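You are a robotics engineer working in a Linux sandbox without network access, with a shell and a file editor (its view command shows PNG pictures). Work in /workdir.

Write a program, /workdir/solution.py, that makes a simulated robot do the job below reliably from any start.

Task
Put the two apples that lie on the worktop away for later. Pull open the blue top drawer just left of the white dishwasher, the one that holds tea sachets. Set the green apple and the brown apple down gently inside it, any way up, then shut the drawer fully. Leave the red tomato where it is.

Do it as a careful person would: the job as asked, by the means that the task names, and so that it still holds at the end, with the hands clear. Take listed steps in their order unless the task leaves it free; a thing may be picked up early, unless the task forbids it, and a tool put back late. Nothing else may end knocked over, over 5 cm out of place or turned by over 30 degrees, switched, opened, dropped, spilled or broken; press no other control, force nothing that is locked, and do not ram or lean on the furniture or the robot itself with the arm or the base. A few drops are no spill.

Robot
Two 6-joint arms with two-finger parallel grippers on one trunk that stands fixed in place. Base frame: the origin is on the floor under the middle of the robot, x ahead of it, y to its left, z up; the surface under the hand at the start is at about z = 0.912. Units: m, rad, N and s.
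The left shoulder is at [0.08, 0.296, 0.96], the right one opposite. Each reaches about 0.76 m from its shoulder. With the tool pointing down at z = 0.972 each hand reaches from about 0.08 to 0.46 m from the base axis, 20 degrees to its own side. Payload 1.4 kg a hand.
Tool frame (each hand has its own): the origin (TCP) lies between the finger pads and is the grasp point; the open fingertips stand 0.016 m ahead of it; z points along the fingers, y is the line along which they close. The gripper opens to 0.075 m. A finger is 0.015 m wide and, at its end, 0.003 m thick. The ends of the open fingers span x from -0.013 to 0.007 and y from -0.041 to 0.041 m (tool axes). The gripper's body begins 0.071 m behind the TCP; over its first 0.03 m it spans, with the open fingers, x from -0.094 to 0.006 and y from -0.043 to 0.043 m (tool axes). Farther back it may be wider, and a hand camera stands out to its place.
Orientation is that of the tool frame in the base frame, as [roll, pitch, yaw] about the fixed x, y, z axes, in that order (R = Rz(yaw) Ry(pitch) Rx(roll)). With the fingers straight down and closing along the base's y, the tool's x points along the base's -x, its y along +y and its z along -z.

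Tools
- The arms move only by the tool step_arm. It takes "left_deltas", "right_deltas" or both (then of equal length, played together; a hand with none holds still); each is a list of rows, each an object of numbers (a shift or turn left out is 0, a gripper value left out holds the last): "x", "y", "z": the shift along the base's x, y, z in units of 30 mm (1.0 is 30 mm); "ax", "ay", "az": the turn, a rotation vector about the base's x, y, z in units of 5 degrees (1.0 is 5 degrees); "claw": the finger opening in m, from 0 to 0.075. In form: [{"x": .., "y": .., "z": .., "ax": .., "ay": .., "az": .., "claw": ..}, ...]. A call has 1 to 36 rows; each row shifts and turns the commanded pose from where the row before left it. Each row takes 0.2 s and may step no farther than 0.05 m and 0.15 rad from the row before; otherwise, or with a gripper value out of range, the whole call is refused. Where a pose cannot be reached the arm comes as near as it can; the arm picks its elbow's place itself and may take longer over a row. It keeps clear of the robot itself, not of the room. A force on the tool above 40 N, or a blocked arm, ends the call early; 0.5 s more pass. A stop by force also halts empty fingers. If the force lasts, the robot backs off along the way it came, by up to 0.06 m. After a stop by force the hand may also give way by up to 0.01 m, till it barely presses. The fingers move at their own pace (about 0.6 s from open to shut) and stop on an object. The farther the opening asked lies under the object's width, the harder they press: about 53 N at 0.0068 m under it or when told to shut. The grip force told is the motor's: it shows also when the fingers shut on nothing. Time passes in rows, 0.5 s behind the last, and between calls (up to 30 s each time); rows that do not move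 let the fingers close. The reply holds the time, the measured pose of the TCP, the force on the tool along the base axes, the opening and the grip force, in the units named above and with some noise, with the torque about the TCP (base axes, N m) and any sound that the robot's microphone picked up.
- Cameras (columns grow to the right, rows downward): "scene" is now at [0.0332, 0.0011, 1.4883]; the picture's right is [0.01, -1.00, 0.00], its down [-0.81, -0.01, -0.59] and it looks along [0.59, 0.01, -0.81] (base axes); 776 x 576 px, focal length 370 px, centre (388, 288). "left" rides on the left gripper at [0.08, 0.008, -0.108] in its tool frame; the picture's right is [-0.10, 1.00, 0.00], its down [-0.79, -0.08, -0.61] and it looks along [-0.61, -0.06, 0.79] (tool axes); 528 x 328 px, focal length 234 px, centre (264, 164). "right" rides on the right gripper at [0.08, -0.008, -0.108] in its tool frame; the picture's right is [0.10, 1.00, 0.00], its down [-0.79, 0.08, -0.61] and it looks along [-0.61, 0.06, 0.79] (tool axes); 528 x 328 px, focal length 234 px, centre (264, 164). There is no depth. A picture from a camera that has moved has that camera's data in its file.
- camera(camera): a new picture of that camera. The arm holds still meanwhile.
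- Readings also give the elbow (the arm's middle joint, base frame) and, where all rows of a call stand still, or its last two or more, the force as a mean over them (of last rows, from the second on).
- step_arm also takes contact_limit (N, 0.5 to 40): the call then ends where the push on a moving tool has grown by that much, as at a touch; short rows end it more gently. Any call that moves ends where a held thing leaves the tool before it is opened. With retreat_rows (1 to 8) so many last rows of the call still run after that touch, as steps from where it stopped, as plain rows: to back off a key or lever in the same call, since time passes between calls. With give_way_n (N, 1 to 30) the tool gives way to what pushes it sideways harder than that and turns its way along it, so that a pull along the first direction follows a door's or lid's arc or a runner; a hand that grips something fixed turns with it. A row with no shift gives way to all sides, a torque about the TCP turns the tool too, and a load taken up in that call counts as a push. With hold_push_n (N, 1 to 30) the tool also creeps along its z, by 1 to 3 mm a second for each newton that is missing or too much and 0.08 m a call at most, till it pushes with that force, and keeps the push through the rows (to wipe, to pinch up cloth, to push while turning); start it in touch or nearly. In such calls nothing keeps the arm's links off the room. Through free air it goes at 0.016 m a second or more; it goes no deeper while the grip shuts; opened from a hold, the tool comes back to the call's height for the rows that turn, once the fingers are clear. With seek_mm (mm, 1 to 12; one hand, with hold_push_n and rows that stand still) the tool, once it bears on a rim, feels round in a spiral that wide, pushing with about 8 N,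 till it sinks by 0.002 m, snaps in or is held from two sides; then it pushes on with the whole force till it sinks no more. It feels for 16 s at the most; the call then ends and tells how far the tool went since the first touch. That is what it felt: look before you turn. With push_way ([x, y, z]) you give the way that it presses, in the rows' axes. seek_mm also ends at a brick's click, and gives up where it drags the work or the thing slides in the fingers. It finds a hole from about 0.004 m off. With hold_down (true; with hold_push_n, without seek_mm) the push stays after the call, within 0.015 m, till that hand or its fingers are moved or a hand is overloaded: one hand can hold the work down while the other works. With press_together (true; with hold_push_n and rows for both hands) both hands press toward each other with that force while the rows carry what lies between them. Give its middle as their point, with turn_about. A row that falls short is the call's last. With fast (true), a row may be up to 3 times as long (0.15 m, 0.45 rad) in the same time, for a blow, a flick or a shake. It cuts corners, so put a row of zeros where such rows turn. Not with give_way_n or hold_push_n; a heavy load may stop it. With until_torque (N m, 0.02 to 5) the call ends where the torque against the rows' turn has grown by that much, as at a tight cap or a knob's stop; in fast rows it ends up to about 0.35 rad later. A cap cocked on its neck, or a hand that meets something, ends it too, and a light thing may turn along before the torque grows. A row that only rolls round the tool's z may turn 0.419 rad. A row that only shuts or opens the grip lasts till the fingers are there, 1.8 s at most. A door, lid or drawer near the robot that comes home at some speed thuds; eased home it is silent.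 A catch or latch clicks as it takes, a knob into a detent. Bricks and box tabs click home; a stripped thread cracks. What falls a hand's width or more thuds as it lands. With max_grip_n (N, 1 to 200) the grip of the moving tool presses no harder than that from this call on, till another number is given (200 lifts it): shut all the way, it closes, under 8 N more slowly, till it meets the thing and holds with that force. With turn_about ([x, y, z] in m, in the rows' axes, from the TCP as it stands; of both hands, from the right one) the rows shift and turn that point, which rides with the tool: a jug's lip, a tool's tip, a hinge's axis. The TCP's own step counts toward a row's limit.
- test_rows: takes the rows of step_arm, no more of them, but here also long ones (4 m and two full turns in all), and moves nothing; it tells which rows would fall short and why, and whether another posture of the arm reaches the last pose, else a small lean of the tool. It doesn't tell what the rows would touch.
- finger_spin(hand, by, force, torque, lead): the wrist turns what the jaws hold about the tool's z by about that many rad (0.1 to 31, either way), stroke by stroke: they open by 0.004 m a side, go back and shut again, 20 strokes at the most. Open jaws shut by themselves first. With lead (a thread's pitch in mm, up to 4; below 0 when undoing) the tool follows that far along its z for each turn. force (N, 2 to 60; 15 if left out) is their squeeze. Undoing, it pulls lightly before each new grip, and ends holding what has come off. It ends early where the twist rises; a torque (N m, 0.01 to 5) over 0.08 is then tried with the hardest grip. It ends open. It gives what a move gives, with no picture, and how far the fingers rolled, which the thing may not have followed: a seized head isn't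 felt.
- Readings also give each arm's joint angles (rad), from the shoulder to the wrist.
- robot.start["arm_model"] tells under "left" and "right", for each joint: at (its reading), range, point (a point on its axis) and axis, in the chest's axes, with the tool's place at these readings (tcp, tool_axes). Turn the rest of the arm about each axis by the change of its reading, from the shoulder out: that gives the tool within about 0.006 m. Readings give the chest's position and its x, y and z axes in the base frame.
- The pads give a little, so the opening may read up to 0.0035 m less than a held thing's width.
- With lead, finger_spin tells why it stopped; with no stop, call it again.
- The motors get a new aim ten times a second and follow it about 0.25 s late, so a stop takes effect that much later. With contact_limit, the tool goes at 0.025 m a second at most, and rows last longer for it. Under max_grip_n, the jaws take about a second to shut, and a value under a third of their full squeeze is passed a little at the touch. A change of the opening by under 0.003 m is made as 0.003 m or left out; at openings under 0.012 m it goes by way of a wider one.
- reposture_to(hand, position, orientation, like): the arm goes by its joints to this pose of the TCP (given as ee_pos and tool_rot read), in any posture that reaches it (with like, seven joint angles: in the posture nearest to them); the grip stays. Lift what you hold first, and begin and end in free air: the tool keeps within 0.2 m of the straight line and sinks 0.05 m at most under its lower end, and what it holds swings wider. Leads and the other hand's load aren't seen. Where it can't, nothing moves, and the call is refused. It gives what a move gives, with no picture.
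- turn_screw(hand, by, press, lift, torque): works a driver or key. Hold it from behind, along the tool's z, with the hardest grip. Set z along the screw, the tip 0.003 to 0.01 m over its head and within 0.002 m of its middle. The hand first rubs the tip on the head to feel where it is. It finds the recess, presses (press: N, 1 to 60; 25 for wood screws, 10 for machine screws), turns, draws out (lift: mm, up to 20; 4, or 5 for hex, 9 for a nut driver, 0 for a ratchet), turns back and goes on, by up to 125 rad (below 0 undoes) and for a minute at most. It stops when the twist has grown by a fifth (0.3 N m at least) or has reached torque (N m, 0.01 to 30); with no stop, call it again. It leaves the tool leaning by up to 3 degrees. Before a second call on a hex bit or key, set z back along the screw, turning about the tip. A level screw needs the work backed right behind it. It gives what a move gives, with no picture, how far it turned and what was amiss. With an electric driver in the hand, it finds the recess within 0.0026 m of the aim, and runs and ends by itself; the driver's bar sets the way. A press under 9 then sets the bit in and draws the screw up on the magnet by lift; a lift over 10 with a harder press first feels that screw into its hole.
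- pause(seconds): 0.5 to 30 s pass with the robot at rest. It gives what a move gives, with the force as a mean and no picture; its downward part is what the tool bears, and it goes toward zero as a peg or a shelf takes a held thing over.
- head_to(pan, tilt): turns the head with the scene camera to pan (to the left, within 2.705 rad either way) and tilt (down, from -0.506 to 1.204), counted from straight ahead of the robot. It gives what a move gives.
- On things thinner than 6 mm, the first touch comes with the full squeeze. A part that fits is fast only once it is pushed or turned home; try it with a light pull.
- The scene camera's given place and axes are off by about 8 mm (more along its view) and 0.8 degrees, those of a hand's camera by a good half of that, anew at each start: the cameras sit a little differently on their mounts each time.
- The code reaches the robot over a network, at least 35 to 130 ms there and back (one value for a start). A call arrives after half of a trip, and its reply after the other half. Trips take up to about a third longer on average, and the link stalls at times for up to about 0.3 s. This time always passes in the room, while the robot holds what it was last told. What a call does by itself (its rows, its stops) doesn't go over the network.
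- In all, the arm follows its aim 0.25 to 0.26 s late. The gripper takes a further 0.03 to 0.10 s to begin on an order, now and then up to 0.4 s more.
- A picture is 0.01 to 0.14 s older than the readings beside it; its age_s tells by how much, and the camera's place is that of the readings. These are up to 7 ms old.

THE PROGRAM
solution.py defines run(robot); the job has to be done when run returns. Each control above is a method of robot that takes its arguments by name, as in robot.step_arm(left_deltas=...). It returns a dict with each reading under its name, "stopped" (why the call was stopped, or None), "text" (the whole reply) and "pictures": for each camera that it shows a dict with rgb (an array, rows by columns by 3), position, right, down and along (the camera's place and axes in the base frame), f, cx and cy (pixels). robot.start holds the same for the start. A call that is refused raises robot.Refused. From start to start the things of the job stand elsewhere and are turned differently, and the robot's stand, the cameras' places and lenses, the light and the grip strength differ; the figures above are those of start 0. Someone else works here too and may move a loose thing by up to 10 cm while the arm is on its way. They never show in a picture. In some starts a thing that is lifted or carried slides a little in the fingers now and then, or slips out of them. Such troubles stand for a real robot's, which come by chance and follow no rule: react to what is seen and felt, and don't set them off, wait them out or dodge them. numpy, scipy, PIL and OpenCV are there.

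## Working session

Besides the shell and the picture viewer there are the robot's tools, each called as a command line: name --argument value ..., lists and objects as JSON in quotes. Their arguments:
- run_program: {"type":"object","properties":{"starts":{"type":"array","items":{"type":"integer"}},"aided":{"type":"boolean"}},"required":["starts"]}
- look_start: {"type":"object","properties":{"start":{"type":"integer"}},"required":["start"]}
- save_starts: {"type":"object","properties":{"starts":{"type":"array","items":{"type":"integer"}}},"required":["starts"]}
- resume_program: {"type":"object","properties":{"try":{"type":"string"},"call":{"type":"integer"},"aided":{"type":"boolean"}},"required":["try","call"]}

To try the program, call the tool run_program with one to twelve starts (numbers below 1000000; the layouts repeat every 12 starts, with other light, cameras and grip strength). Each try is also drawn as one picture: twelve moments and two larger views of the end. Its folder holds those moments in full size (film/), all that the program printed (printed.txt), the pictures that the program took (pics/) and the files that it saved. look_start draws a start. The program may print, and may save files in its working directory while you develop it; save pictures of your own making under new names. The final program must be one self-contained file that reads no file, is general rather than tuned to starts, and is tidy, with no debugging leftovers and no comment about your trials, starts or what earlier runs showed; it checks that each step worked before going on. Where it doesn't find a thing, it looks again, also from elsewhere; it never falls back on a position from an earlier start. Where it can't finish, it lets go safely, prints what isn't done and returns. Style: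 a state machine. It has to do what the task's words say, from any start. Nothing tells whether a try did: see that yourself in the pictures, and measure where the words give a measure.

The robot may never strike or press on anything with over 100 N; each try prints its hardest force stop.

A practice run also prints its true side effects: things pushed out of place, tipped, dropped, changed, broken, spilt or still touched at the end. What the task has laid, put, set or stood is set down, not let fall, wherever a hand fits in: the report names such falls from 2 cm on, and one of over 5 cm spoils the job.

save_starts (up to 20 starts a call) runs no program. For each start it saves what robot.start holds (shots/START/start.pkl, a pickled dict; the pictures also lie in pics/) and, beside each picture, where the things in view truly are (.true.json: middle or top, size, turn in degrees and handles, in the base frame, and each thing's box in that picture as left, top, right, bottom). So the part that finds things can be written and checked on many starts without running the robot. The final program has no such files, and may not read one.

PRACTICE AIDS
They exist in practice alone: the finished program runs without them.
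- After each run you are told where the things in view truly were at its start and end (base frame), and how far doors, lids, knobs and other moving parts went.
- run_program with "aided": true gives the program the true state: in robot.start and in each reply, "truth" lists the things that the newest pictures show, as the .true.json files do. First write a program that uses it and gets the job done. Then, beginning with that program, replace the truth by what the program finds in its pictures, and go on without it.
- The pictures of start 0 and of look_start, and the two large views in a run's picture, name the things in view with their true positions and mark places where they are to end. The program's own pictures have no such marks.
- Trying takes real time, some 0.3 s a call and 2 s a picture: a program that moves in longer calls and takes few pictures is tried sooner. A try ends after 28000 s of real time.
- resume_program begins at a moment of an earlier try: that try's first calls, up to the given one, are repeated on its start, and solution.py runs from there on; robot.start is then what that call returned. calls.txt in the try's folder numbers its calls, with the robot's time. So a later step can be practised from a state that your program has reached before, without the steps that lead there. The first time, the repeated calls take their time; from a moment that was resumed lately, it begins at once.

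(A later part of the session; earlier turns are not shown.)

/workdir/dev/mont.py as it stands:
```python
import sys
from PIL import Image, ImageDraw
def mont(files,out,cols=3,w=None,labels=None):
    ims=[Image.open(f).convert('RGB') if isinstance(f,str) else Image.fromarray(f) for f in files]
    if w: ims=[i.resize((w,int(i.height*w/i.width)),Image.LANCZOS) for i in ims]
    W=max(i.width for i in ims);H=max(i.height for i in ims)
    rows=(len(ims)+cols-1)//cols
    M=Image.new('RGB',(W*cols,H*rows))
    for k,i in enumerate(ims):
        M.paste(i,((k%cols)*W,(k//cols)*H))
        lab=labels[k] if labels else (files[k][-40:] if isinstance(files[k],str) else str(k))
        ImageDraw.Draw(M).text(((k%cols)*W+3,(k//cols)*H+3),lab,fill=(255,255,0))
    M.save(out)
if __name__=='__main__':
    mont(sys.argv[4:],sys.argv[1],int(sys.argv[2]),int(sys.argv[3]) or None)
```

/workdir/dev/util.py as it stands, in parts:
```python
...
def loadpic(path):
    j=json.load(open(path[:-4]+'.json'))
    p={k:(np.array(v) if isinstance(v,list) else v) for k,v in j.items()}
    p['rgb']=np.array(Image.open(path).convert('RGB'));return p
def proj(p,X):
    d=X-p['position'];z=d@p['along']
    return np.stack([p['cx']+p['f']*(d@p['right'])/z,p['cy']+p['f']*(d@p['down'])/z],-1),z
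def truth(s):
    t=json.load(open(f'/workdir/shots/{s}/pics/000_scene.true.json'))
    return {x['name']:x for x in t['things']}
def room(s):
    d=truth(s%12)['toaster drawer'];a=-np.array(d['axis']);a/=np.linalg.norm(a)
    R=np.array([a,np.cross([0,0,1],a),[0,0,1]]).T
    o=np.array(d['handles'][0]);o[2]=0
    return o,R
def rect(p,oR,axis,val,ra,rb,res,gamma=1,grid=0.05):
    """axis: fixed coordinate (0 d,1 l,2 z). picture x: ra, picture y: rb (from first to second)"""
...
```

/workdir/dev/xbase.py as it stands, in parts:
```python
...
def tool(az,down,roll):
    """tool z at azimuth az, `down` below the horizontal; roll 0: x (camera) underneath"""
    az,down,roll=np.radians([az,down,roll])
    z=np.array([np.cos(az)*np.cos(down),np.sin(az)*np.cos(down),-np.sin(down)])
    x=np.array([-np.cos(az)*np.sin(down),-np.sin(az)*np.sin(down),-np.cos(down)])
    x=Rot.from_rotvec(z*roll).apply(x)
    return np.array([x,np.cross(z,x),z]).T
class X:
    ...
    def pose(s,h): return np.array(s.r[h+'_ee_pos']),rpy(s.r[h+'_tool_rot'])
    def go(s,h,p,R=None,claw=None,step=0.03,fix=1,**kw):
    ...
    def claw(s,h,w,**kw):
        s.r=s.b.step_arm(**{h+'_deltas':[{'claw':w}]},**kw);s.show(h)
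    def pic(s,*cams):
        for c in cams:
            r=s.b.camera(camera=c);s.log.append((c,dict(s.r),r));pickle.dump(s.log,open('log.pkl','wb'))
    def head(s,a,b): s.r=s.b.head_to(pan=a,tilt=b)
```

View /workdir/dev/m1.png

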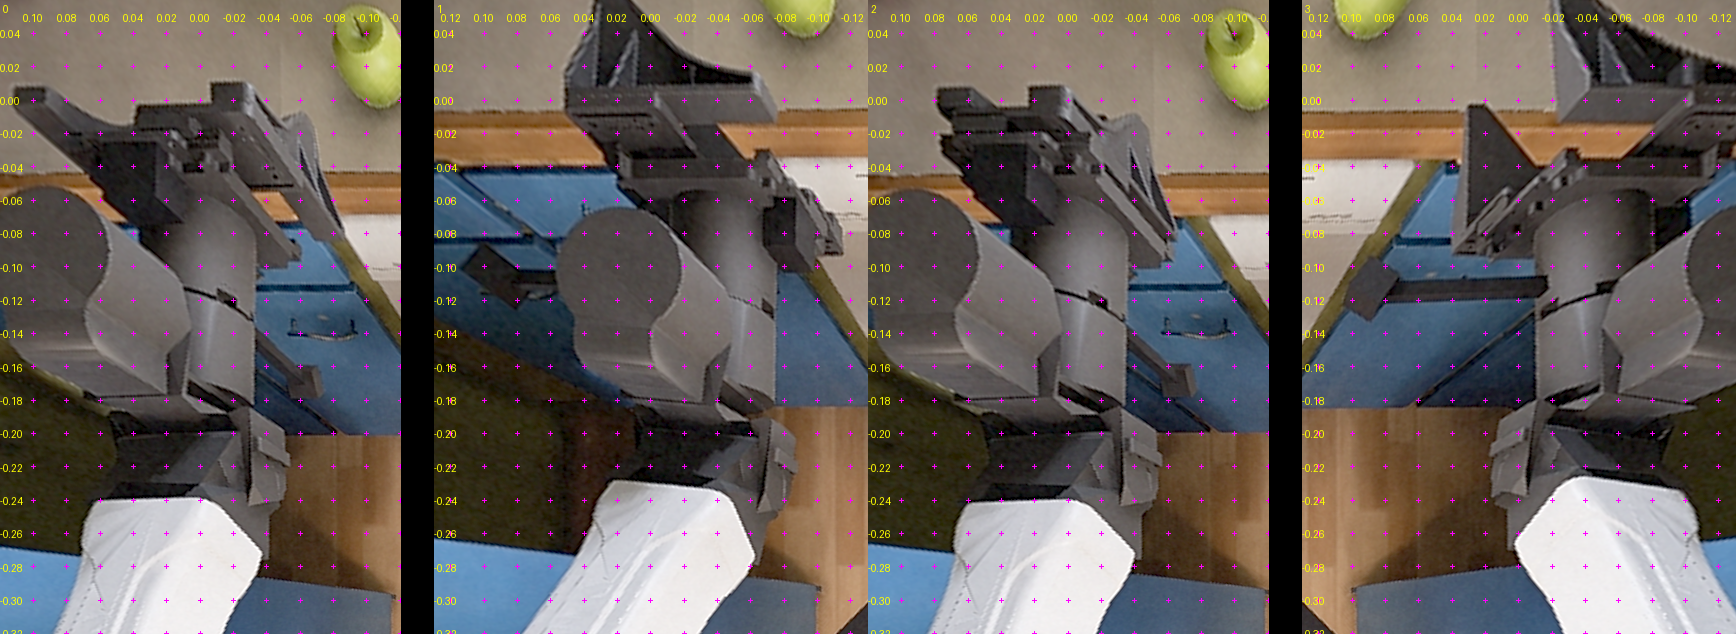

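View /workdir/dev/m2.png

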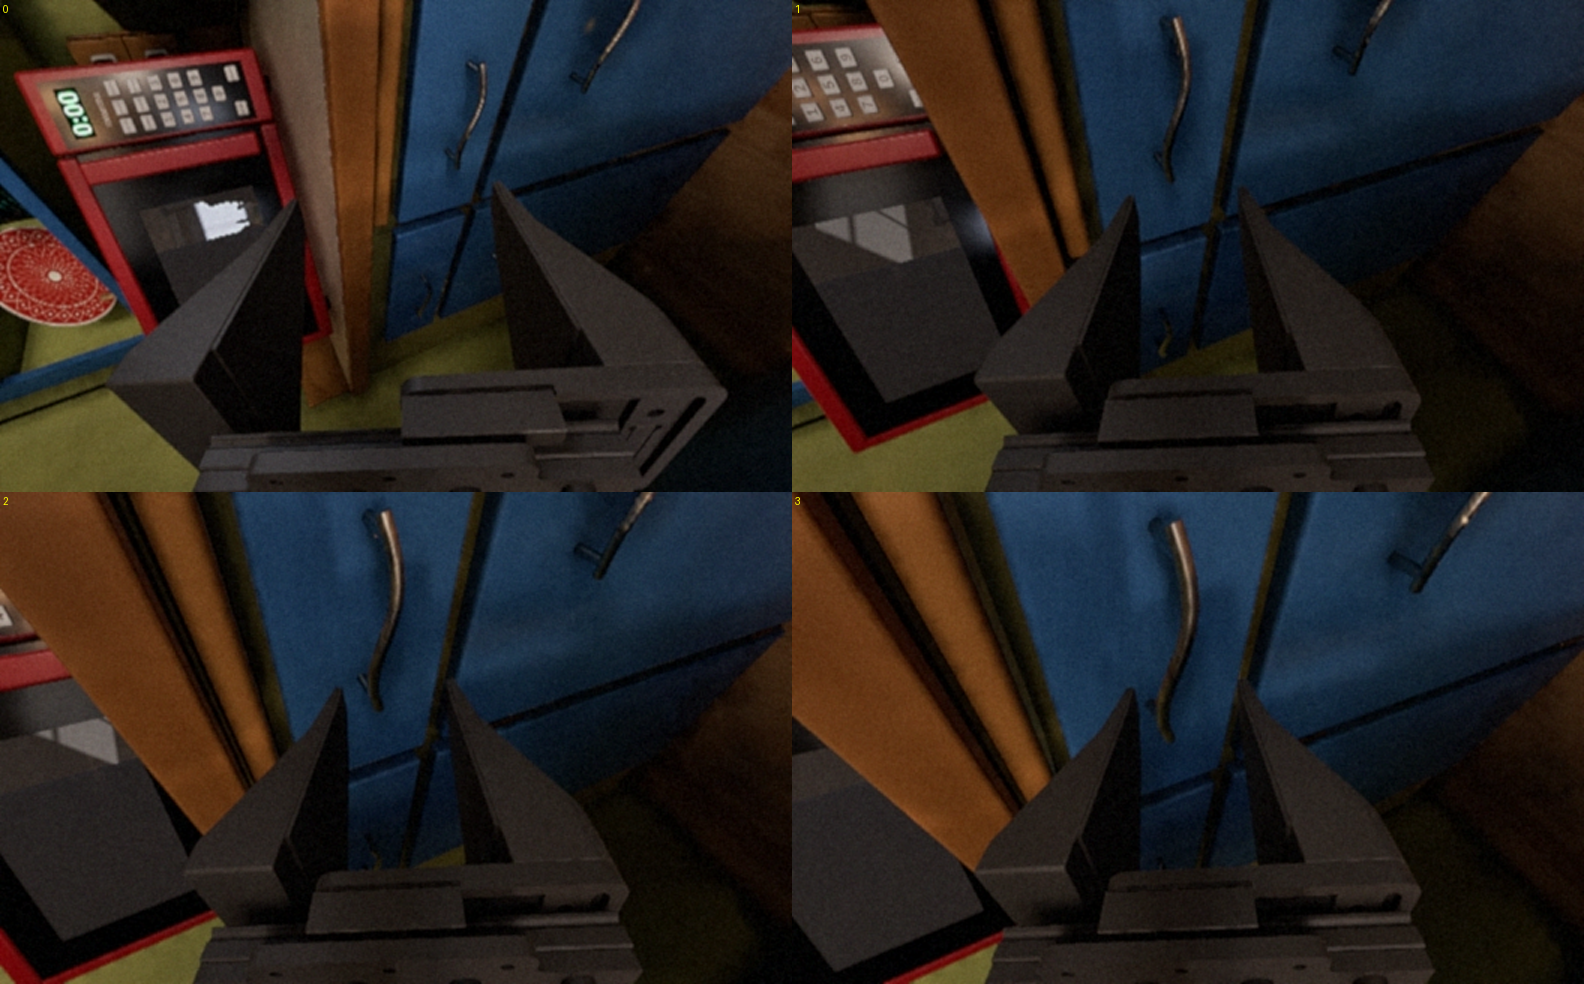

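```bash
cd /workdir/dev; python3 -c "
from util import *
from kin import *
L=pickle.load(open('../runs/004_start0/log.pkl','rb'))
for c,r,pr in L[4:6]+L[-1:]:
    print(c,[(t['name'],t.get('box')) for t in pr['truth']])
print(L[5][2]['truth'][:3])
for c,r,pr in L[4:]:
  if c=='left':
    p=pr['pictures'][c];print(proj(p,np.array([0.661,0.041,0.786])),p['age_s'])
"; cat ../shots/0/pics/000_left.true.json | cut -c1-900
```

```text
scene [('toaster drawer', None), ('greening apple', None), ('russet apple', None), ('dishwasher start button', None), ('dishwasher cancel button', None), ('dishwasher quick button', None), ('dishwasher normal button', None), ('dishwasher heavy button', None), ('plum tomato', None), ('small pull-out board', None), ('microwave stop key', None)]
left [('toaster drawer', None), ('greening apple', None), ('russet apple', None), ('dishwasher start button', None), ('dishwasher cancel button', None), ('dishwasher quick button', None), ('dishwasher normal button', None), ('dishwasher heavy button', None), ('plum tomato', None), ('small pull-out board', None), ('microwave stop key', None)]
left [('toaster drawer', None), ('greening apple', None), ('russet apple', None), ('dishwasher start button', None), ('dishwasher cancel button', None), ('dishwasher quick button', None), ('small pull-out board', None), ('dishwasher normal button', None), ('dishwasher heavy button', None), ('microwave stop key', None), ('microwave start key', None), ('microwave zero key', None), ('microwave seven key', None), ('microwave eight key', None), ('microwave nine key', None), ('microwave four key', None)]
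[{'name': 'toaster drawer', 'centre': [0.811, -0.109, 0.771], 'handles': [[0.661, 0.041, 0.786]], 'moves': 'slides', 'axis': [-0.71, 0.71, 0.0], 'now': 0.0, 'shut_open': [0.0, 0.34]}, {'name': 'greening apple', 'centre': [0.568, -0.22, 0.94], 'size': [0.065, 0.066, 0.056], 'yaw': -19.0, 'tilt': 0, 'foot_top_z': [0.912, 0.968]}, {'name': 'russet apple', 'centre': [0.509, -0.315, 0.94], 'size': [0.065, 0.066, 0.056], 'yaw': 74.0, 'tilt': 0, 'foot_top_z': [0.912, 0.968]}]
(array([317.2642,  84.1728]), np.float64(0.3259029500000001)) 0.032
(array([259.9329,  87.4867]), np.float64(0.22086607000000003)) 0.056
(array([262.6028, 114.4279]), np.float64(0.17761543000000005)) 0.024
(array([263.5391, 135.643 ]), np.float64(0.15482308000000006)) 0.049
{"time_s": 0.0, "things": [{"name": "toaster drawer", "centre": [0.811, -0.109, 0.771], "handles": [[0.661, 0.041, 0.786]], "moves": "slides", "axis": [-0.71, 0.71, 0.0], "now": 0.0, "shut_open": [0.0, 0.34], "box": [119, 182, 229, 270]}, {"name": "greening apple", "centre": [0.568, -0.22, 0.94], "size": [0.065, 0.066, 0.056], "yaw": -19.0, "tilt": 0, "foot_top_z": [0.912, 0.968], "box": [0, 241, 18, 279]}, {"name": "russet apple", "centre": [0.509, -0.315, 0.94], "size": [0.065, 0.066, 0.056], "yaw": 74.0, "tilt": 0, "foot_top_z": [0.912, 0.968]}, {"name": "dishwasher start button", "centre": [0.229, -0.413, 0.806], "handles": [[0.228, -0.412, 0.806]], "moves": "slides", "axis": [0.71, -0.71, 0.0], "now": -0.0, "shut_open": [0.0, 0.002]}, {"name": "dishwasher cancel button", "centre": [0.275, -0.367, 0.806], "handles": [[0.274, -0.366, 0.806]], "moves": "slides", "axis": [0.71, -0.71, 0
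```

```bash
cd /workdir/dev; python3 -c "
from util import *
from kin import *
from scipy.optimize import least_squares
L=pickle.load(open('../runs/004_start0/log.pkl','rb'))
P=[pr['pictures'][c] for c,r,pr in L[4:] if c=='left']
off=np.array([[0,0],[792,0],[0,492],[792,492]])
obs={'endR':[(484,63),(1175,17),(386,511),(1176,520)],'endL':[(458,168),(1171,181),(378,711),(1170,742)],'postL':[(448,151),(1157,154),(362,676),(1150,706)],'postR':[(471,63),(1165,22),(370,515),(1157,525)],'corner':[(470,208),(1218,216),(430,737),(1228,775)]}
o,R=room(0)
for k,v in obs.items():
    uv=(np.array(v)-off)/1.5
    r=least_squares(lambda X:np.concatenate([proj(p,X)[0]-u for p,u in zip(P,uv)]),o+[0,0,0.78])
    print(k,R.T@(r.x-o),r.fun.round(1))
for t in L[-1][2]['truth']+L[5][2]['truth']: print(t['name'],R.T@(np.array(t['centre'])-o),[R.T@(np.array(h)-o) for h in t.get('handles',[])]) if ('key' in t['name'] or 'board' in t['name']) else 0
"
cat > x.py <<'E'
def run(robot):
    x=X(robot);h='left'
    R=x.pose(h)[1]
    x.go(h,x.P(-0.01,-0.02,0.79),R,claw=0.03,fix=0)
    x.go(h,x.P(0.04,-0.02,0.786),R,fix=0,contact_limit=10);x.pic('left','scene')
    x.go(h,x.pose(h)[0]-0.004*x.R[:,0],R,fix=0)
    x.claw(h,0.0);x.pic('left')
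    for i in range(7):
        x.go(h,x.pose(h)[0]-0.04*x.R[:,0],None,fix=0,step=0.01,give_way_n=5)
        print([(t['name'],t['now']) for t in x.r['truth'] if 'drawer' in t['name']])
    x.head(0.0,0.9)
    x.pic('left','scene')
    x.go('right',[0.33,-0.25,1.1],tool(10,70,0))
    x.go('right',x.P(-0.1,-0.22,1.02),tool(38,75,0));x.pic('right','scene')
E
cd ..; cat dev/kin.py dev/xbase.py dev/x.py > solution.py; tail -3 runs/004_start0/calls.txt
```

```text
endR [ 0.0146 -0.0623  0.7835] [-0.3 -9.9  0.  -5.4 -0.5  2.5  0.6  5.3]
endL [0.0205 0.057  0.7863] [-2.3 -3.1 -0.5  0.1  1.   1.6  0.8  0.2]
postL [0.0415 0.0443 0.789 ] [-2.7 -5.  -0.6 -0.2  0.4  3.2  1.6  0. ]
postR [ 0.0319 -0.0549  0.783 ] [-0.4 -9.1 -1.3 -5.5 -0.2  3.1  1.2  4.9]
corner [0.0506 0.1659 0.7183] [ 1.3 -5.1 -1.1  4.1  0.8  5.9 -0.8 -5.7]
small pull-out board [ 0.2602 -0.      0.858 ] [array([0.0339, 0.    , 0.858 ])]
microwave stop key [0.2616 0.0877 0.963 ] [array([0.2595, 0.087 , 0.963 ])]
microwave start key [0.285  0.0516 0.963 ] [array([0.2828, 0.0509, 0.963 ])]
microwave zero key [0.2729 0.0693 0.985 ] [array([0.2715, 0.0693, 0.985 ])]
microwave seven key [0.2616 0.0877 1.008 ] [array([0.2595, 0.087 , 1.008 ])]
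microwave eight key [0.2729 0.0693 1.008 ] [array([0.2715, 0.0693, 1.008 ])]
microwave nine key [0.285  0.0516 1.008 ] [array([0.2828, 0.0509, 1.008 ])]
microwave four key [0.2616 0.0877 1.03  ] [array([0.2595, 0.087 , 1.03  ])]
small pull-out board [ 0.2602 -0.      0.858 ] [array([0.0339, 0.    , 0.858 ])]
microwave stop key [0.2616 0.0877 0.963 ] [array([0.2595, 0.087 , 0.963 ])]
29 29.4 s step_arm
30 29.5 s camera
31 29.6 s camera
```

resume_program --try "004_start0" --call 29 --aided true

```text
start 0: the program crashed; ended at 44 s after 13 calls; force stops 0; side effects: toaster drawer is still touched; pantry rack is still touched; picture: runs/005_start0/film.png
truly, at the start (base frame, m): toaster drawer middle [0.811, -0.109, 0.771], slid to 0.0 (shut 0.0, open 0.34); greening apple middle [0.568, -0.22, 0.94], turned -19.0 degrees; russet apple middle [0.509, -0.315, 0.94], turned 74.0 degrees; dishwasher start button middle [0.229, -0.413, 0.806], slid to -0.0 (shut 0.0, open 0.002); dishwasher cancel button middle [0.275, -0.367, 0.806], slid to -0.0 (shut 0.0, open 0.002); dishwasher quick button middle [0.332, -0.31, 0.806], slid to -0.0 (shut 0.0, open 0.002); dishwasher normal button middle [0.36, -0.282, 0.806], slid to -0.0 (shut 0.0, open 0.002); dishwasher heavy button middle [0.388, -0.254, 0.806], slid to -0.0 (shut 0.0, open 0.002); plum tomato middle [0.626, -0.43, 0.932], turned -134.0 degrees
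truly, at the end (base frame, m): toaster drawer middle [0.649, 0.054, 0.771], slid to 0.2302 (shut 0.0, open 0.34); greening apple middle [0.568, -0.22, 0.94], turned -19.0 degrees; toaster drawer inside top [0.692, 0.01, 0.748], turned -135.0 degrees; russet apple middle [0.509, -0.315, 0.94], turned 74.0 degrees; tea sachet middle [0.57, 0.133, 0.749], turned -135.0 degrees; tea sachet middle [0.519, 0.082, 0.749], turned -132.0 degrees; tea sachet middle [0.619, 0.185, 0.749], turned -134.0 degrees; tea sachet middle [0.628, 0.075, 0.749], turned -132.0 degrees; tea sachet middle [0.575, 0.024, 0.749], turned -131.0 degrees; tea sachet middle [0.678, 0.125, 0.749], turned -137.0 degrees; dishwasher start button middle [0.229, -0.413, 0.806], slid to -0.0 (shut 0.0, open 0.002); dishwasher cancel button middle [0.275, -0.367, 0.806], slid to -0.0 (shut 0.0, open 0.002); tea sachet middle [0.685, 0.017, 0.749], turned -131.0 degrees; tea sachet middle [0.633, -0.032, 0.749], turned -138.0 degrees; tea sachet middle [0.736, 0.067, 0.749], turned -132.0 degrees; dishwasher quick button middle [0.332, -0.31, 0.806], slid to -0.0 (shut 0.0, open 0.002)
truly, parts that move: toaster drawer slides from 0 (shut) to 340 (open) mm: 0 at the start, 0 to 230.2 on the way, 230.2 at the end; dishwasher start button slides from 0 (shut) to 2 (open) mm: -0 at the start, -0 to -0 on the way, -0 at the end; dishwasher cancel button slides from 0 (shut) to 2 (open) mm: -0 at the start, -0 to -0 on the way, -0 at the end; dishwasher quick button slides from 0 (shut) to 2 (open) mm: -0 at the start, -0 to -0 on the way, -0 at the end; dishwasher normal button slides from 0 (shut) to 2 (open) mm: -0 at the start, -0 to -0 on the way, -0 at the end; dishwasher heavy button slides from 0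 (shut) to 2 (open) mm: -0 at the start, -0 to -0 on the way, -0 at the end; small pull-out board slides from 0 (shut) to 300 (open) mm: 0 at the start, 0 to 0 on the way, 0 at the end; microwave stop key slides from 0 (shut) to 2 (open) mm: -0 at the start, -0 to -0 on the way, -0 at the end
t30.7 left room [-0.0096 -0.0195  0.7903] err [0.0006 0.0001 0.0003] F [-3.9, 1.8, 1.7] w 0.0296 0.1 None 
t32.5 left room [ 0.0084 -0.0176  0.7896] err [-0.0206  0.024   0.0036] F [1.0, -1.0, 0.4] w 0.0296 0.1 stopped in row 2 (left hand): the force on the tool changed by as much as was asked; the commanded pose now lies on the row's line, as far along as the tool got 
t33.5 left room [ 0.0036 -0.0193  0.7832] err [-0.0018 -0.0006 -0.0064] F [1.9, -0.8, -1.3] w 0.0296 0.0 None 
t34.4 left room [ 0.0048 -0.0174  0.7878] err None F [2.7, -0.1, -0.1] w 0.0122 53.2 None 
t36.1 left room [-0.0317 -0.0158  0.7873] err [ 0.0036 -0.0013 -0.0005] F [3.0, -2.5, -0.2] w 0.0104 52.9 None 
[('toaster drawer', 0.0349)]
t37.7 left room [-0.0723 -0.0156  0.7866] err [-0.0002  0.0005 -0.0007] F [7.1, -3.7, 0.8] w 0.0093 53.3 None 
[('toaster drawer', 0.0752)]
t39.2 left room [-0.1124 -0.0152  0.7858] err [ 0.0002  0.0003 -0.0008] F [5.2, -3.6, -0.1] w 0.0084 53.4 None 
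[('toaster drawer', 0.1147)]
t40.8 left room [-0.1531 -0.0151  0.7851] err [-0.0004  0.0006 -0.0007] F [4.3, -2.0, 0.6] w 0.0076 53.2 None 
[('toaster drawer', 0.155)]
t42.4 left room [-0.1938 -0.0151  0.7845] err [-0.0005  0.0005 -0.0006] F [4.7, -2.5, -0.1] w 0.0072 53.1 None 
[('toaster drawer', 0.1954)]
t44.1 left room [-0.2296 -0.0144  0.7839] err [ 0.0035 -0.0025 -0.0006] F [5.9, -7.1, 0.2] w 0.007 53.1 None 
Traceback (most recent call last):
  File "solution.py", line 82, in run
    print([(t['name'],t['now']) for t in x.r['truth'] if 'drawer' in t['name']])
                      ~^^^^^^^
KeyError: 'now'
```

```bash
cd /workdir; ls runs/005_start0/pics runs/005_start0/film; cat runs/005_start0/calls.txt | tail -16
```

```text
runs/005_start0/film:
00_0s.png
01_6s.png
02_12s.png
03_12s.png
04_19s.png
05_25s.png
06_31s.png
07_33s.png
08_38s.png
09_38s.png
10_44s.png
11_44s.png

runs/005_start0/pics:
038_left.json
038_left.png
039_scene.json
039_scene.png
042_left.json
042_left.png
27 27.8 s camera
28 28.6 s step_arm
29 29.4 s step_arm
30 30.7 s step_arm
31 32.5 s step_arm
32 32.5 s camera
33 32.6 s camera
34 33.5 s step_arm
35 34.4 s step_arm
36 34.5 s camera
37 36.1 s step_arm
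38 37.7 s step_arm
39 39.2 s step_arm
40 40.8 s step_arm
41 42.4 s step_arm
42 44.1 s step_arm
```

View /workdir/runs/005_start0/film.png

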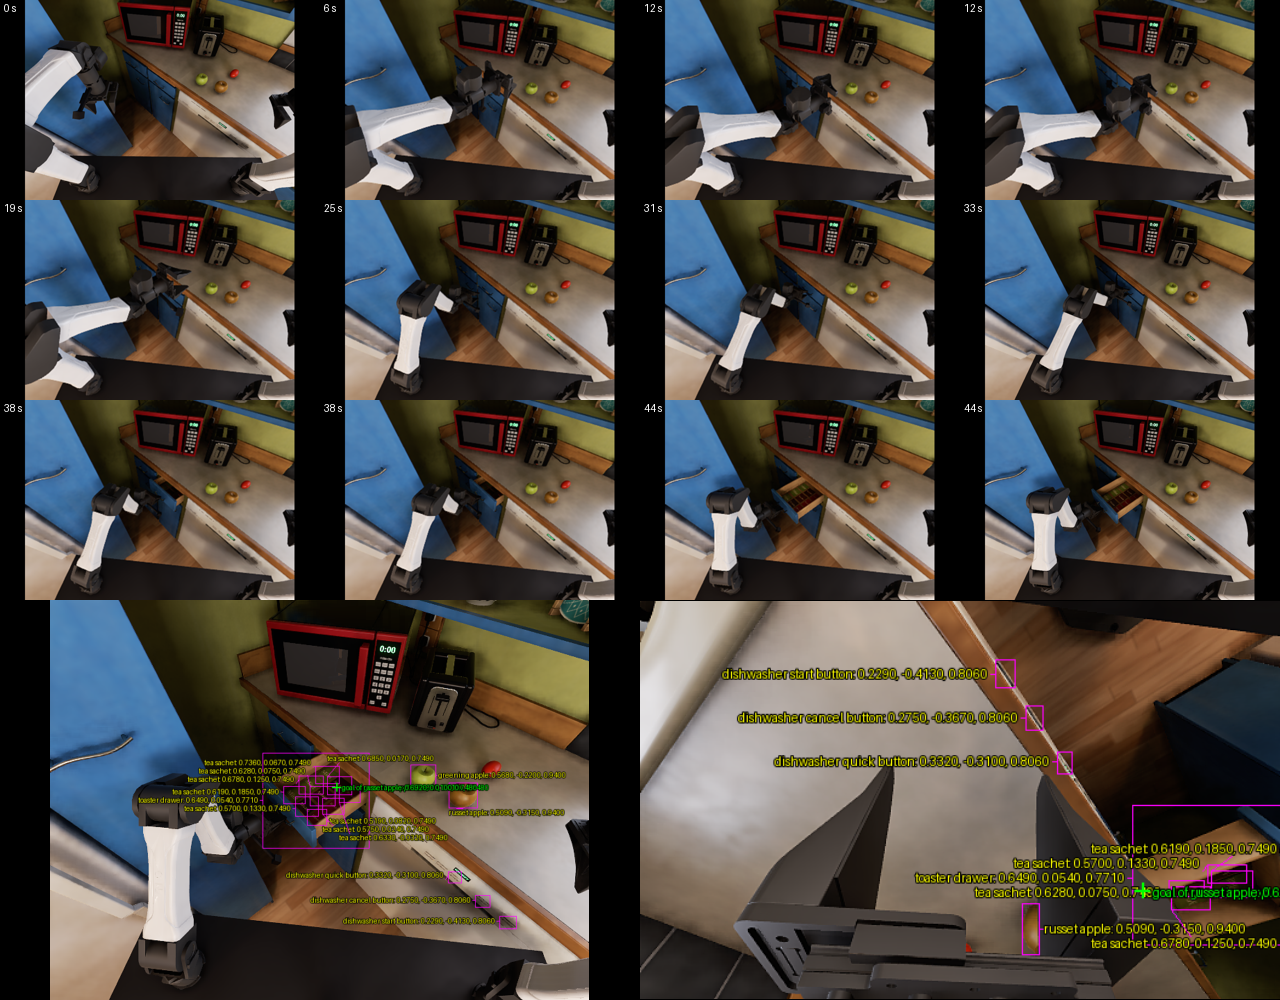

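```bash
cd /workdir; cat > dev/x.py <<'E'
def run(robot):
    x=X(robot);h='left'
    print([t for t in x.r['truth'] if 'sachet' in t['name'] or 'inside' in t['name']])
    x.head(0.0,0.9)
    x.pic('left','scene')
    x.go('right',[0.25,-0.35,1.1],tool(0,75,0))
    x.go('right',x.P(-0.1,-0.36,1.05),tool(38,85,0));x.pic('right','scene')
    x.go('right',x.P(-0.08,-0.24,0.95),tool(38,85,0));x.pic('right','scene')
    x.go('right',x.P(-0.08,-0.15,0.93),tool(38,70,0));x.pic('right','scene')
    print([t for t in x.r['truth'] if 'sachet' in t['name'] or 'inside' in t['name']])
E
cat dev/kin.py dev/xbase.py dev/x.py > solution.py
```

```text
(no output)
```

resume_program --try "005_start0" --call 41 --aided true

```text
start 0: the program ran to its end; ended at 54 s after 17 calls; force stops 0; side effects: toaster drawer is still touched; picture: runs/006_start0/film.png
truly, at the start (base frame, m): toaster drawer middle [0.811, -0.109, 0.771], slid to 0.0 (shut 0.0, open 0.34); greening apple middle [0.568, -0.22, 0.94], turned -19.0 degrees; russet apple middle [0.509, -0.315, 0.94], turned 74.0 degrees; dishwasher start button middle [0.229, -0.413, 0.806], slid to -0.0 (shut 0.0, open 0.002); dishwasher cancel button middle [0.275, -0.367, 0.806], slid to -0.0 (shut 0.0, open 0.002); dishwasher quick button middle [0.332, -0.31, 0.806], slid to -0.0 (shut 0.0, open 0.002); dishwasher normal button middle [0.36, -0.282, 0.806], slid to -0.0 (shut 0.0, open 0.002); dishwasher heavy button middle [0.388, -0.254, 0.806], slid to -0.0 (shut 0.0, open 0.002); plum tomato middle [0.626, -0.43, 0.932], turned -134.0 degrees
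truly, at the end (base frame, m): toaster drawer middle [0.673, 0.029, 0.771], slid to 0.1961 (shut 0.0, open 0.34); greening apple middle [0.568, -0.22, 0.94], turned -19.0 degrees; toaster drawer inside top [0.717, -0.014, 0.748], turned -135.0 degrees; russet apple middle [0.509, -0.315, 0.94], turned 74.0 degrees; tea sachet middle [0.594, 0.109, 0.749], turned -135.0 degrees; tea sachet middle [0.543, 0.058, 0.749], turned -132.0 degrees; tea sachet middle [0.643, 0.161, 0.749], turned -134.0 degrees; tea sachet middle [0.652, 0.051, 0.749], turned -132.0 degrees; tea sachet middle [0.599, 0.0, 0.749], turned -131.0 degrees; tea sachet middle [0.703, 0.101, 0.749], turned -137.0 degrees; tea sachet middle [0.657, -0.056, 0.749], turned -138.0 degrees; tea sachet middle [0.709, -0.007, 0.749], turned -131.0 degrees; tea sachet middle [0.76, 0.043, 0.749], turned -132.0 degrees; small pull-out board middle [0.845, -0.143, 0.858], slid to 0.0 (shut 0.0, open 0.3); browning dial middle [0.8, -0.279, 0.954], turned to 90.0 degrees (shut 0.0, open 180.0); microwave start key middle [0.899, -0.124, 0.963], slid to -0.0 (shut 0.0, open 0.002)
truly, parts that move: toaster drawer slides from 0 (shut) to 340 (open) mm: 0 at the start, 0 to 196.1 on the way, 196.1 at the end; dishwasher start button slides from 0 (shut) to 2 (open) mm: -0 at the start, -0 to -0 on the way, -0 at the end; dishwasher cancel button slides from 0 (shut) to 2 (open) mm: -0 at the start, -0 to -0 on the way, -0 at the end; dishwasher quick button slides from 0 (shut) to 2 (open) mm: -0 at the start, -0 to -0 on the way, -0 at the end; dishwasher normal button slides from 0 (shut) to 2 (open) mm: -0 at the start, -0 to -0 on the way, -0 at the end; dishwasher heavy button slides from 0 (shut) to 2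 (open) mm: -0 at the start, -0 to -0 on the way, -0 at the end; small pull-out board slides from 0 (shut) to 300 (open) mm: 0 at the start, 0 to 0 on the way, 0 at the end; microwave stop key slides from 0 (shut) to 2 (open) mm: -0 at the start, -0 to -0 on the way, -0 at the end
[]
t44.5 right room [ 0.0495 -0.6438  1.0409] err [-0.009  -0.0994 -0.0591] F [1.3, -1.7, 1.7] w 0.075 0.1 None 
t45.3 right room [ 0.0436 -0.6367  1.0454] err [-0.0082 -0.0902 -0.0546] F [1.0, -1.3, 0.6] w 0.075 0.1 None 
t48.0 right room [-0.0931 -0.3782  1.0474] err [-0.008  -0.0178 -0.0026] F [-3.3, -2.3, -3.0] w 0.075 0.1 None 
t49.1 right room [-0.096  -0.3745  1.0468] err [-0.0074 -0.0131 -0.0032] F [-3.6, -2.4, -2.9] w 0.075 0.1 None 
t51.0 right room [-0.0794 -0.2387  0.9526] err [0.0013 0.0005 0.0026] F [-11.2, -6.9, -3.9] w 0.075 0.1 None 
t51.8 right room [-0.0805 -0.2391  0.9508] err [0.0003 0.001  0.0008] F [2.8, 1.4, 1.3] w 0.075 0.1 None 
t53.4 right room [-0.0782 -0.1482  0.9313] err [ 0.0026 -0.      0.0013] F [-7.2, -4.7, -1.9] w 0.075 0.1 None 
t54.2 right room [-0.0803 -0.1519  0.916 ] err [-0.0015 -0.0011 -0.014 ] F [10.8, 5.9, 2.2] w 0.075 0.1 None 
[{'name': 'tea sachet', 'centre': [0.594, 0.109, 0.749], 'size': [0.062, 0.07, 0.003], 'yaw': -135.0, 'tilt': 0, 'foot_top_z': [0.748, 0.751]}, {'name': 'tea sachet', 'centre': [0.543, 0.058, 0.749], 'size': [0.062, 0.07, 0.003], 'yaw': -132.0, 'tilt': 0, 'foot_top_z': [0.748, 0.751]}, {'name': 'tea sachet', 'centre': [0.643, 0.161, 0.749], 'size': [0.062, 0.07, 0.003], 'yaw': -134.0, 'tilt': 0, 'foot_top_z': [0.748, 0.751]}, {'name': 'tea sachet', 'centre': [0.652, 0.051, 0.749], 'size': [0.062, 0.07, 0.003], 'yaw': -132.0, 'tilt': 0, 'foot_top_z': [0.748, 0.751]}, {'name': 'tea sachet', 'centre': [0.599, 0.0, 0.749], 'size':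 [0.062, 0.07, 0.003], 'yaw': -131.0, 'tilt': 0, 'foot_top_z': [0.748, 0.751]}, {'name': 'tea sachet', 'centre': [0.703, 0.101, 0.749], 'size': [0.062, 0.07, 0.003], 'yaw': -137.0, 'tilt': 0, 'foot_top_z': [0.748, 0.751]}, {'name': 'tea sachet', 'centre': [0.657, -0.056, 0.749], 'size': [0.062, 0.07, 0.003], 'yaw': -138.0, 'tilt': 0, 'foot_top_z': [0.748, 0.751]}, {'name': 'tea sachet', 'centre': [0.709, -0.007, 0.749], 'size': [0.062, 0.07, 0.003], 'yaw': -131.0, 'tilt': 0, 'foot_top_z': [0.748, 0.751]}, {'name': 'tea sachet', 'centre': [0.76, 0.043, 0.749], 'size': [0.062, 0.07, 0.003], 'yaw': -132.0, 'tilt': 0, 'foot_top_z': [0.748, 0.751]}]
```

```bash
cd /workdir/dev; python3 -c "
from util import *
from kin import *
L=pickle.load(open('../runs/006_start0/log.pkl','rb'))
g=lambda a:(255*(a/255.)**0.7).astype('u1')
ims=[cv2.resize(g(pr['pictures'][c]['rgb'][::-1,::-1]),None,fx=1.4,fy=1.4,interpolation=cv2.INTER_CUBIC) for c,r,pr in L if c=='right']
ims.append(cv2.resize(g(L[1][2]['pictures']['scene']['rgb'][180:360,220:515]),None,fx=2.5,fy=2.5,interpolation=cv2.INTER_CUBIC))
mont(ims,'m2.png',2)
for c,r,pr in L:
  if c=='right': print(r['right_joint angles'])
"
```

```text
[0.503, 0.243, 0.0, 1.271, 1.531, 1.557, -0.129]
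[0.555, 0.84, 0.0, 0.742, 1.475, 1.56, -0.106]
[0.585, 1.042, 0.0, 0.51, 1.274, 1.548, -0.075]
```

View /workdir/dev/m2.png

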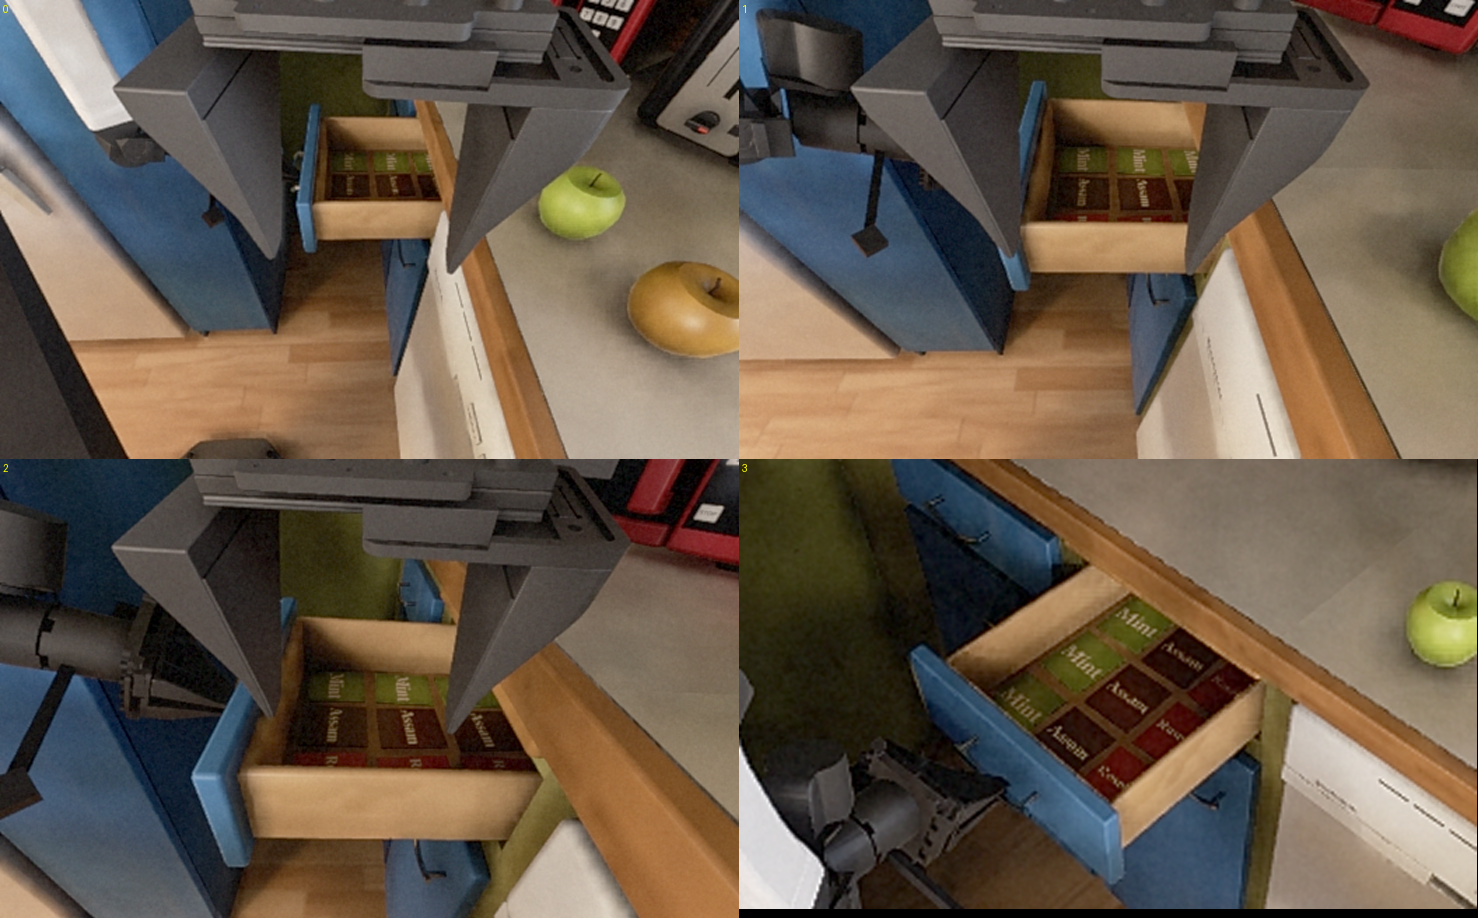

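```bash
cd /workdir/dev; cat > sfm.py <<'E'
from util import *
from scipy.spatial.transform import Rotation as Rot
from scipy.optimize import least_squares
from scipy.sparse import lil_matrix
import glob,itertools
V=[]
def add(path,s,hand=False,anchors=None):
    p=loadpic(path);o,R=room(s)
    V.append(dict(path=path,s=s,hand=hand,f=p['f'],c=np.array([p['cx'],p['cy']]),t=R.T@(p['position']-o),R=R.T@np.array([p['right'],p['down'],p['along']]).T,rgb=p['rgb'],anch=anchors or []))
for s in range(20):
    o,R=room(s);an=[]
    for k,t in truth(s).items():
        if 'box' in t and ('button' in k or 'key' in k):
            b=t['box'];an.append((R.T@(np.array(t['centre'])-o),np.array([b[0]+b[2],b[1]+b[3]])/2))
    add(f'../shots/{s}/pics/000_scene.png',s,False,an)
for f in ('002','004','006','012'): add(f'../runs/003_start5/pics/{f}_scene.png',5)
add('../runs/002_start2/pics/029_scene.png',2)
for f in sorted(glob.glob('../runs/004_start0/pics/0[23]*_left.png'))+sorted(glob.glob('../runs/006_start0/pics/*_right.png')): add(f,0,True)
for f in sorted(glob.glob('../runs/006_start0/pics/*_scene.png'))[:1]: add(f,0)
sift=cv2.SIFT_create(2500,contrastThreshold=0.02)
for v in V:
    g=cv2.cvtColor(v['rgb'],cv2.COLOR_RGB2GRAY);g=(255*(g/255.)**0.6).astype('u1')
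    k,d=sift.detectAndCompute(g,None);v['uv']=np.array([x.pt for x in k])+0.25;v['d']=np.sqrt(d/d.sum(1,keepdims=True))
def rays(v,uv):
    r=np.c_[(uv-v['c'])/v['f'],np.ones(len(uv))]@v['R'].T;return r/np.linalg.norm(r,axis=1,keepdims=True)
par={}
def find(a):
    while par.setdefault(a,a)!=a:a=par[a]
    return a
bf=cv2.BFMatcher()
for i,j in itertools.combinations(range(len(V)),2):
    a,b=V[i],V[j]
    m=[(x.queryIdx,x.trainIdx) for x,y in bf.knnMatch(a['d'],b['d'],k=2) if x.distance<0.7*y.distance]
    if len(m)<12: continue
    m=np.array(m)
    E,mask=cv2.findEssentialMat((a['uv'][m[:,0]]-a['c'])/a['f'],(b['uv'][m[:,1]]-b['c'])/b['f'],np.eye(3),cv2.RANSAC,0.999,0.002)
    if mask is None or mask.sum()<10: continue
    for x,y in m[mask[:,0]>0]: par[find((i,x))]=find((j,y))
T={}
for k in list(par): T.setdefault(find(k),[]).append(k)
T=[t for t in T.values() if len({i for i,_ in t})==len(t) and len(t)>=4]
print(len(T),'tracks')
def tri(t):
    A=0;b=0
    for i,k in t:
        r=rays(V[i],V[i]['uv'][k:k+1])[0];M=np.eye(3)-np.outer(r,r);A=A+M;b=b+M@V[i]['t']
    A=A+1e-4*np.eye(3);b=b+1e-4*(V[i]['t']+r)
    return np.linalg.solve(A,b)
X=np.array([tri(t) for t in T])
keep=[(x[0]>-0.02 or x[1]>0.0) and np.linalg.norm(x)<3 and len({tuple(np.round(room(V[i]['s'])[0],2)) for i,_ in t})>1 for x,t in zip(X,T)]
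T=[t for t,k in zip(T,keep) if k];X=X[keep];print(len(T))
R0=np.array([v['R'] for v in V]);t0=np.array([v['t'] for v in V]);F=np.array([v['f'] for v in V]);C=np.array([v['c'] for v in V])
sig=np.array([[0.015]*3+[0.06]*3 if v['hand'] else [0.008]*3+[0.014]*3 for v in V])
ob=np.array([(i,n) for n,t in enumerate(T) for i,k in t]);uv=np.array([V[i]['uv'][k] for t in T for i,k in t])
ai=np.array([i for i,v in enumerate(V) for a in v['anch']]);aX=np.array([a[0] for v in V for a in v['anch']]);auv=np.array([a[1] for v in V for a in v['anch']])
cam=np.zeros((len(V),6))
def pr(cam,i,X):
    R=R0@Rot.from_rotvec(cam[:,3:]).as_matrix();d=np.einsum('nij,ni->nj',R[i],X-(t0+cam[:,:3])[i])
    return d[:,:2]/d[:,2:]*F[i,None]+C[i]
import scipy.sparse as sp, scipy.sparse.linalg as sl
for it in range(40):
    sc=max(0.6,20*0.75**it)
    allI=np.r_[ob[:,0],ai];allX=np.r_[X[ob[:,1]],aX];r=pr(cam,allI,allX)-np.r_[uv,auv]
    w=1/np.sqrt(1+(r**2).sum(1)/sc**2)/0.5; w[len(ob):]*=0.7
    n=len(allI);rows=[];cols=[];vals=[];base=r+np.r_[uv,auv]
    for k in range(6):
        c=cam.copy();c[:,k]+=1e-6;J=(pr(c,allI,allX)-base)/1e-6*w[:,None]
        rows.append(np.arange(2*n));cols.append(np.repeat(allI*6+k,2));vals.append(J.ravel())
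    for k in range(3):
        Y=allX.copy();Y[:,k]+=1e-6;J=((pr(cam,allI,Y)-base)/1e-6*w[:,None])[:len(ob)]
        rows.append(np.arange(2*len(ob)));cols.append(np.repeat(cam.size+ob[:,1]*3+k,2));vals.append(J.ravel())
    J=sp.csr_matrix((np.concatenate(vals),(np.concatenate(rows),np.concatenate(cols))),shape=(2*n,cam.size+X.size))
    P=np.r_[1/sig.ravel()**2,np.full(X.size,100.)]
    g=J.T@(r*w[:,None]).ravel();g[:cam.size]+=P[:cam.size]*cam.ravel()
    dx=-sl.spsolve((J.T@J+sp.diags(P)).tocsc(),g)
    cam+=dx[:cam.size].reshape(-1,6);X+=dx[cam.size:].reshape(-1,3)
e=np.linalg.norm(r,axis=1);print('median',np.median(e[:len(ob)]),'anch',np.median(e[len(ob):]),r[len(ob):].mean(0))
out={}
for i,v in enumerate(V):
    R=R0[i]@Rot.from_rotvec(cam[i,3:]).as_matrix()
    print(v['path'][3:],((ob[:,0]==i)&(e[:len(ob)]<1)).sum(),(R0[i].T@cam[i,:3]*1000).round(0),np.degrees(cam[i,3:]).round(2))
    out[v['path']]=dict(position=t0[i]+cam[i,:3],right=R[:,0],down=R[:,1],along=R[:,2],f=v['f'],cx=v['c'][0],cy=v['c'][1],rgb=v['rgb'],s=v['s'])
pickle.dump((out,X),open('sfm.pkl','wb'))
E
time python3 sfm.py
```

```text
706 tracks
482
median 0.3166879419065256 anch 0.28712584970250576 [0.0852 0.0463]
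shots/0/pics/000_scene.png 101 [-6.  3.  6.] [-0.46 -0.71  0.6 ]
shots/1/pics/000_scene.png 186 [ -2.   1. -14.] [-0.39 -0.36  0.3 ]
shots/2/pics/000_scene.png 170 [ 3. -1. -6.] [ 0.58 -0.22 -0.73]
shots/3/pics/000_scene.png 144 [-4. -1.  3.] [-0.64 -0.78 -0.04]
shots/4/pics/000_scene.png 136 [ -8.  -3. -10.] [-0.26 -0.21 -0.39]
shots/5/pics/000_scene.png 98 [-2.  2.  7.] [0.28 0.43 0.22]
shots/6/pics/000_scene.png 98 [  1.  -1. -14.] [ 0.66  0.17 -0.57]
shots/7/pics/000_scene.png 192 [-1. -3. -2.] [-0.45 -0.   -0.  ]
shots/8/pics/000_scene.png 113 [9. 2. 6.] [ 0.09 -1.08 -0.16]
shots/9/pics/000_scene.png 116 [-3. -2.  3.] [ 0.34 -0.24  0.23]
shots/10/pics/000_scene.png 117 [-5.  8.  9.] [ 0.05  0.26 -0.01]
shots/11/pics/000_scene.png 102 [ 1.  6. -7.] [ 0.06  0.74 -0.06]
shots/12/pics/000_scene.png 140 [-11.   2.  -3.] [ 0.25 -0.2   0.26]
shots/13/pics/000_scene.png 112 [-3.  1. 11.] [0.02 0.25 0.1 ]
shots/14/pics/000_scene.png 114 [10. -9.  1.] [ 0.14 -0.08 -0.06]
shots/15/pics/000_scene.png 133 [ 6.  1. -4.] [-0.01  0.66  0.5 ]
shots/16/pics/000_scene.png 55 [ 4. 12. -6.] [0.28 0.14 0.61]
shots/17/pics/000_scene.png 94 [ 4.  5. -5.] [-0.81 -0.   -1.06]
shots/18/pics/000_scene.png 146 [ 7. -2.  3.] [-0.95  0.45 -0.49]
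shots/19/pics/000_scene.png 126 [  0. -13.  -4.] [-0.13 -0.52  0.17]
runs/003_start5/pics/002_scene.png 132 [-0.  3.  8.] [0.33 0.32 0.22]
runs/003_start5/pics/004_scene.png 192 [-2.  1.  6.] [0.18 0.41 0.22]
runs/003_start5/pics/006_scene.png 29 [-1. -5.  5.] [-0.05  0.31  0.47]
runs/003_start5/pics/012_scene.png 106 [-1.  1.  6.] [0.17 0.43 0.13]
runs/002_start2/pics/029_scene.png 170 [ 3. -1. -7.] [ 0.57 -0.24 -0.75]
runs/004_start0/pics/020_left.png 2 [2. 2. 2.] [-1.13  1.29 -0.41]
runs/004_start0/pics/024_left.png 0 [0. 0. 0.] [0. 0. 0.]
runs/004_start0/pics/028_left.png 0 [0. 0. 0.] [0. 0. 0.]
runs/004_start0/pics/032_left.png 0 [0. 0. 0.] [0. 0. 0.]
runs/006_start0/pics/059_right.png 0 [0. 0. 0.] [0. 0. 0.]
runs/006_start0/pics/063_right.png 0 [0. 0. 0.] [0. 0. 0.]
runs/006_start0/pics/067_right.png 0 [0. 0. 0.] [0. 0. 0.]
runs/006_start0/pics/053_scene.png 93 [-6.  1.  6.] [-0.56 -0.74  0.63]
real	0m44.588s
user	1m0.982s
sys	0m1.202s
```

```bash
cd /workdir/dev; cat > avg.py <<'E'
from util import *
out,X=pickle.load(open('sfm.pkl','rb'))
I=(np.zeros(3),np.eye(3))
def avg(axis,val,ra,rb,res,gamma=0.6,grid=0.02,sel=None):
    L=[rect(p,I,axis,val,ra,rb,res,gamma,0) for k,p in out.items() if 'scene' in k and '006_start0' not in k and (sel is None or p['s']%12 in sel)]
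    L=np.array(L,float);L[L.sum(-1)==0]=np.nan
    m=np.nan_to_num(np.nanmedian(L,0)).astype('u1')
    g=rect(dict(list(out.values())[0],rgb=np.zeros((9,9,3),'u1')),I,axis,val,ra,rb,res,1,grid)
    return np.where(g.any(-1,keepdims=True),g,m)
if __name__=='__main__':
    ims=[avg(0,d,(0.2,-0.24),(0.94,0.68),0.0005,sel=sel) for d in (0.015,0.035) for sel in ((2,6),(5,10))]
    mont(ims,'m1.png',2,labels=['d.015 far','d.015 near','d.035 far','d.035 near'])
E
python3 avg.py 2>/dev/null
```

```text
(no output)
```

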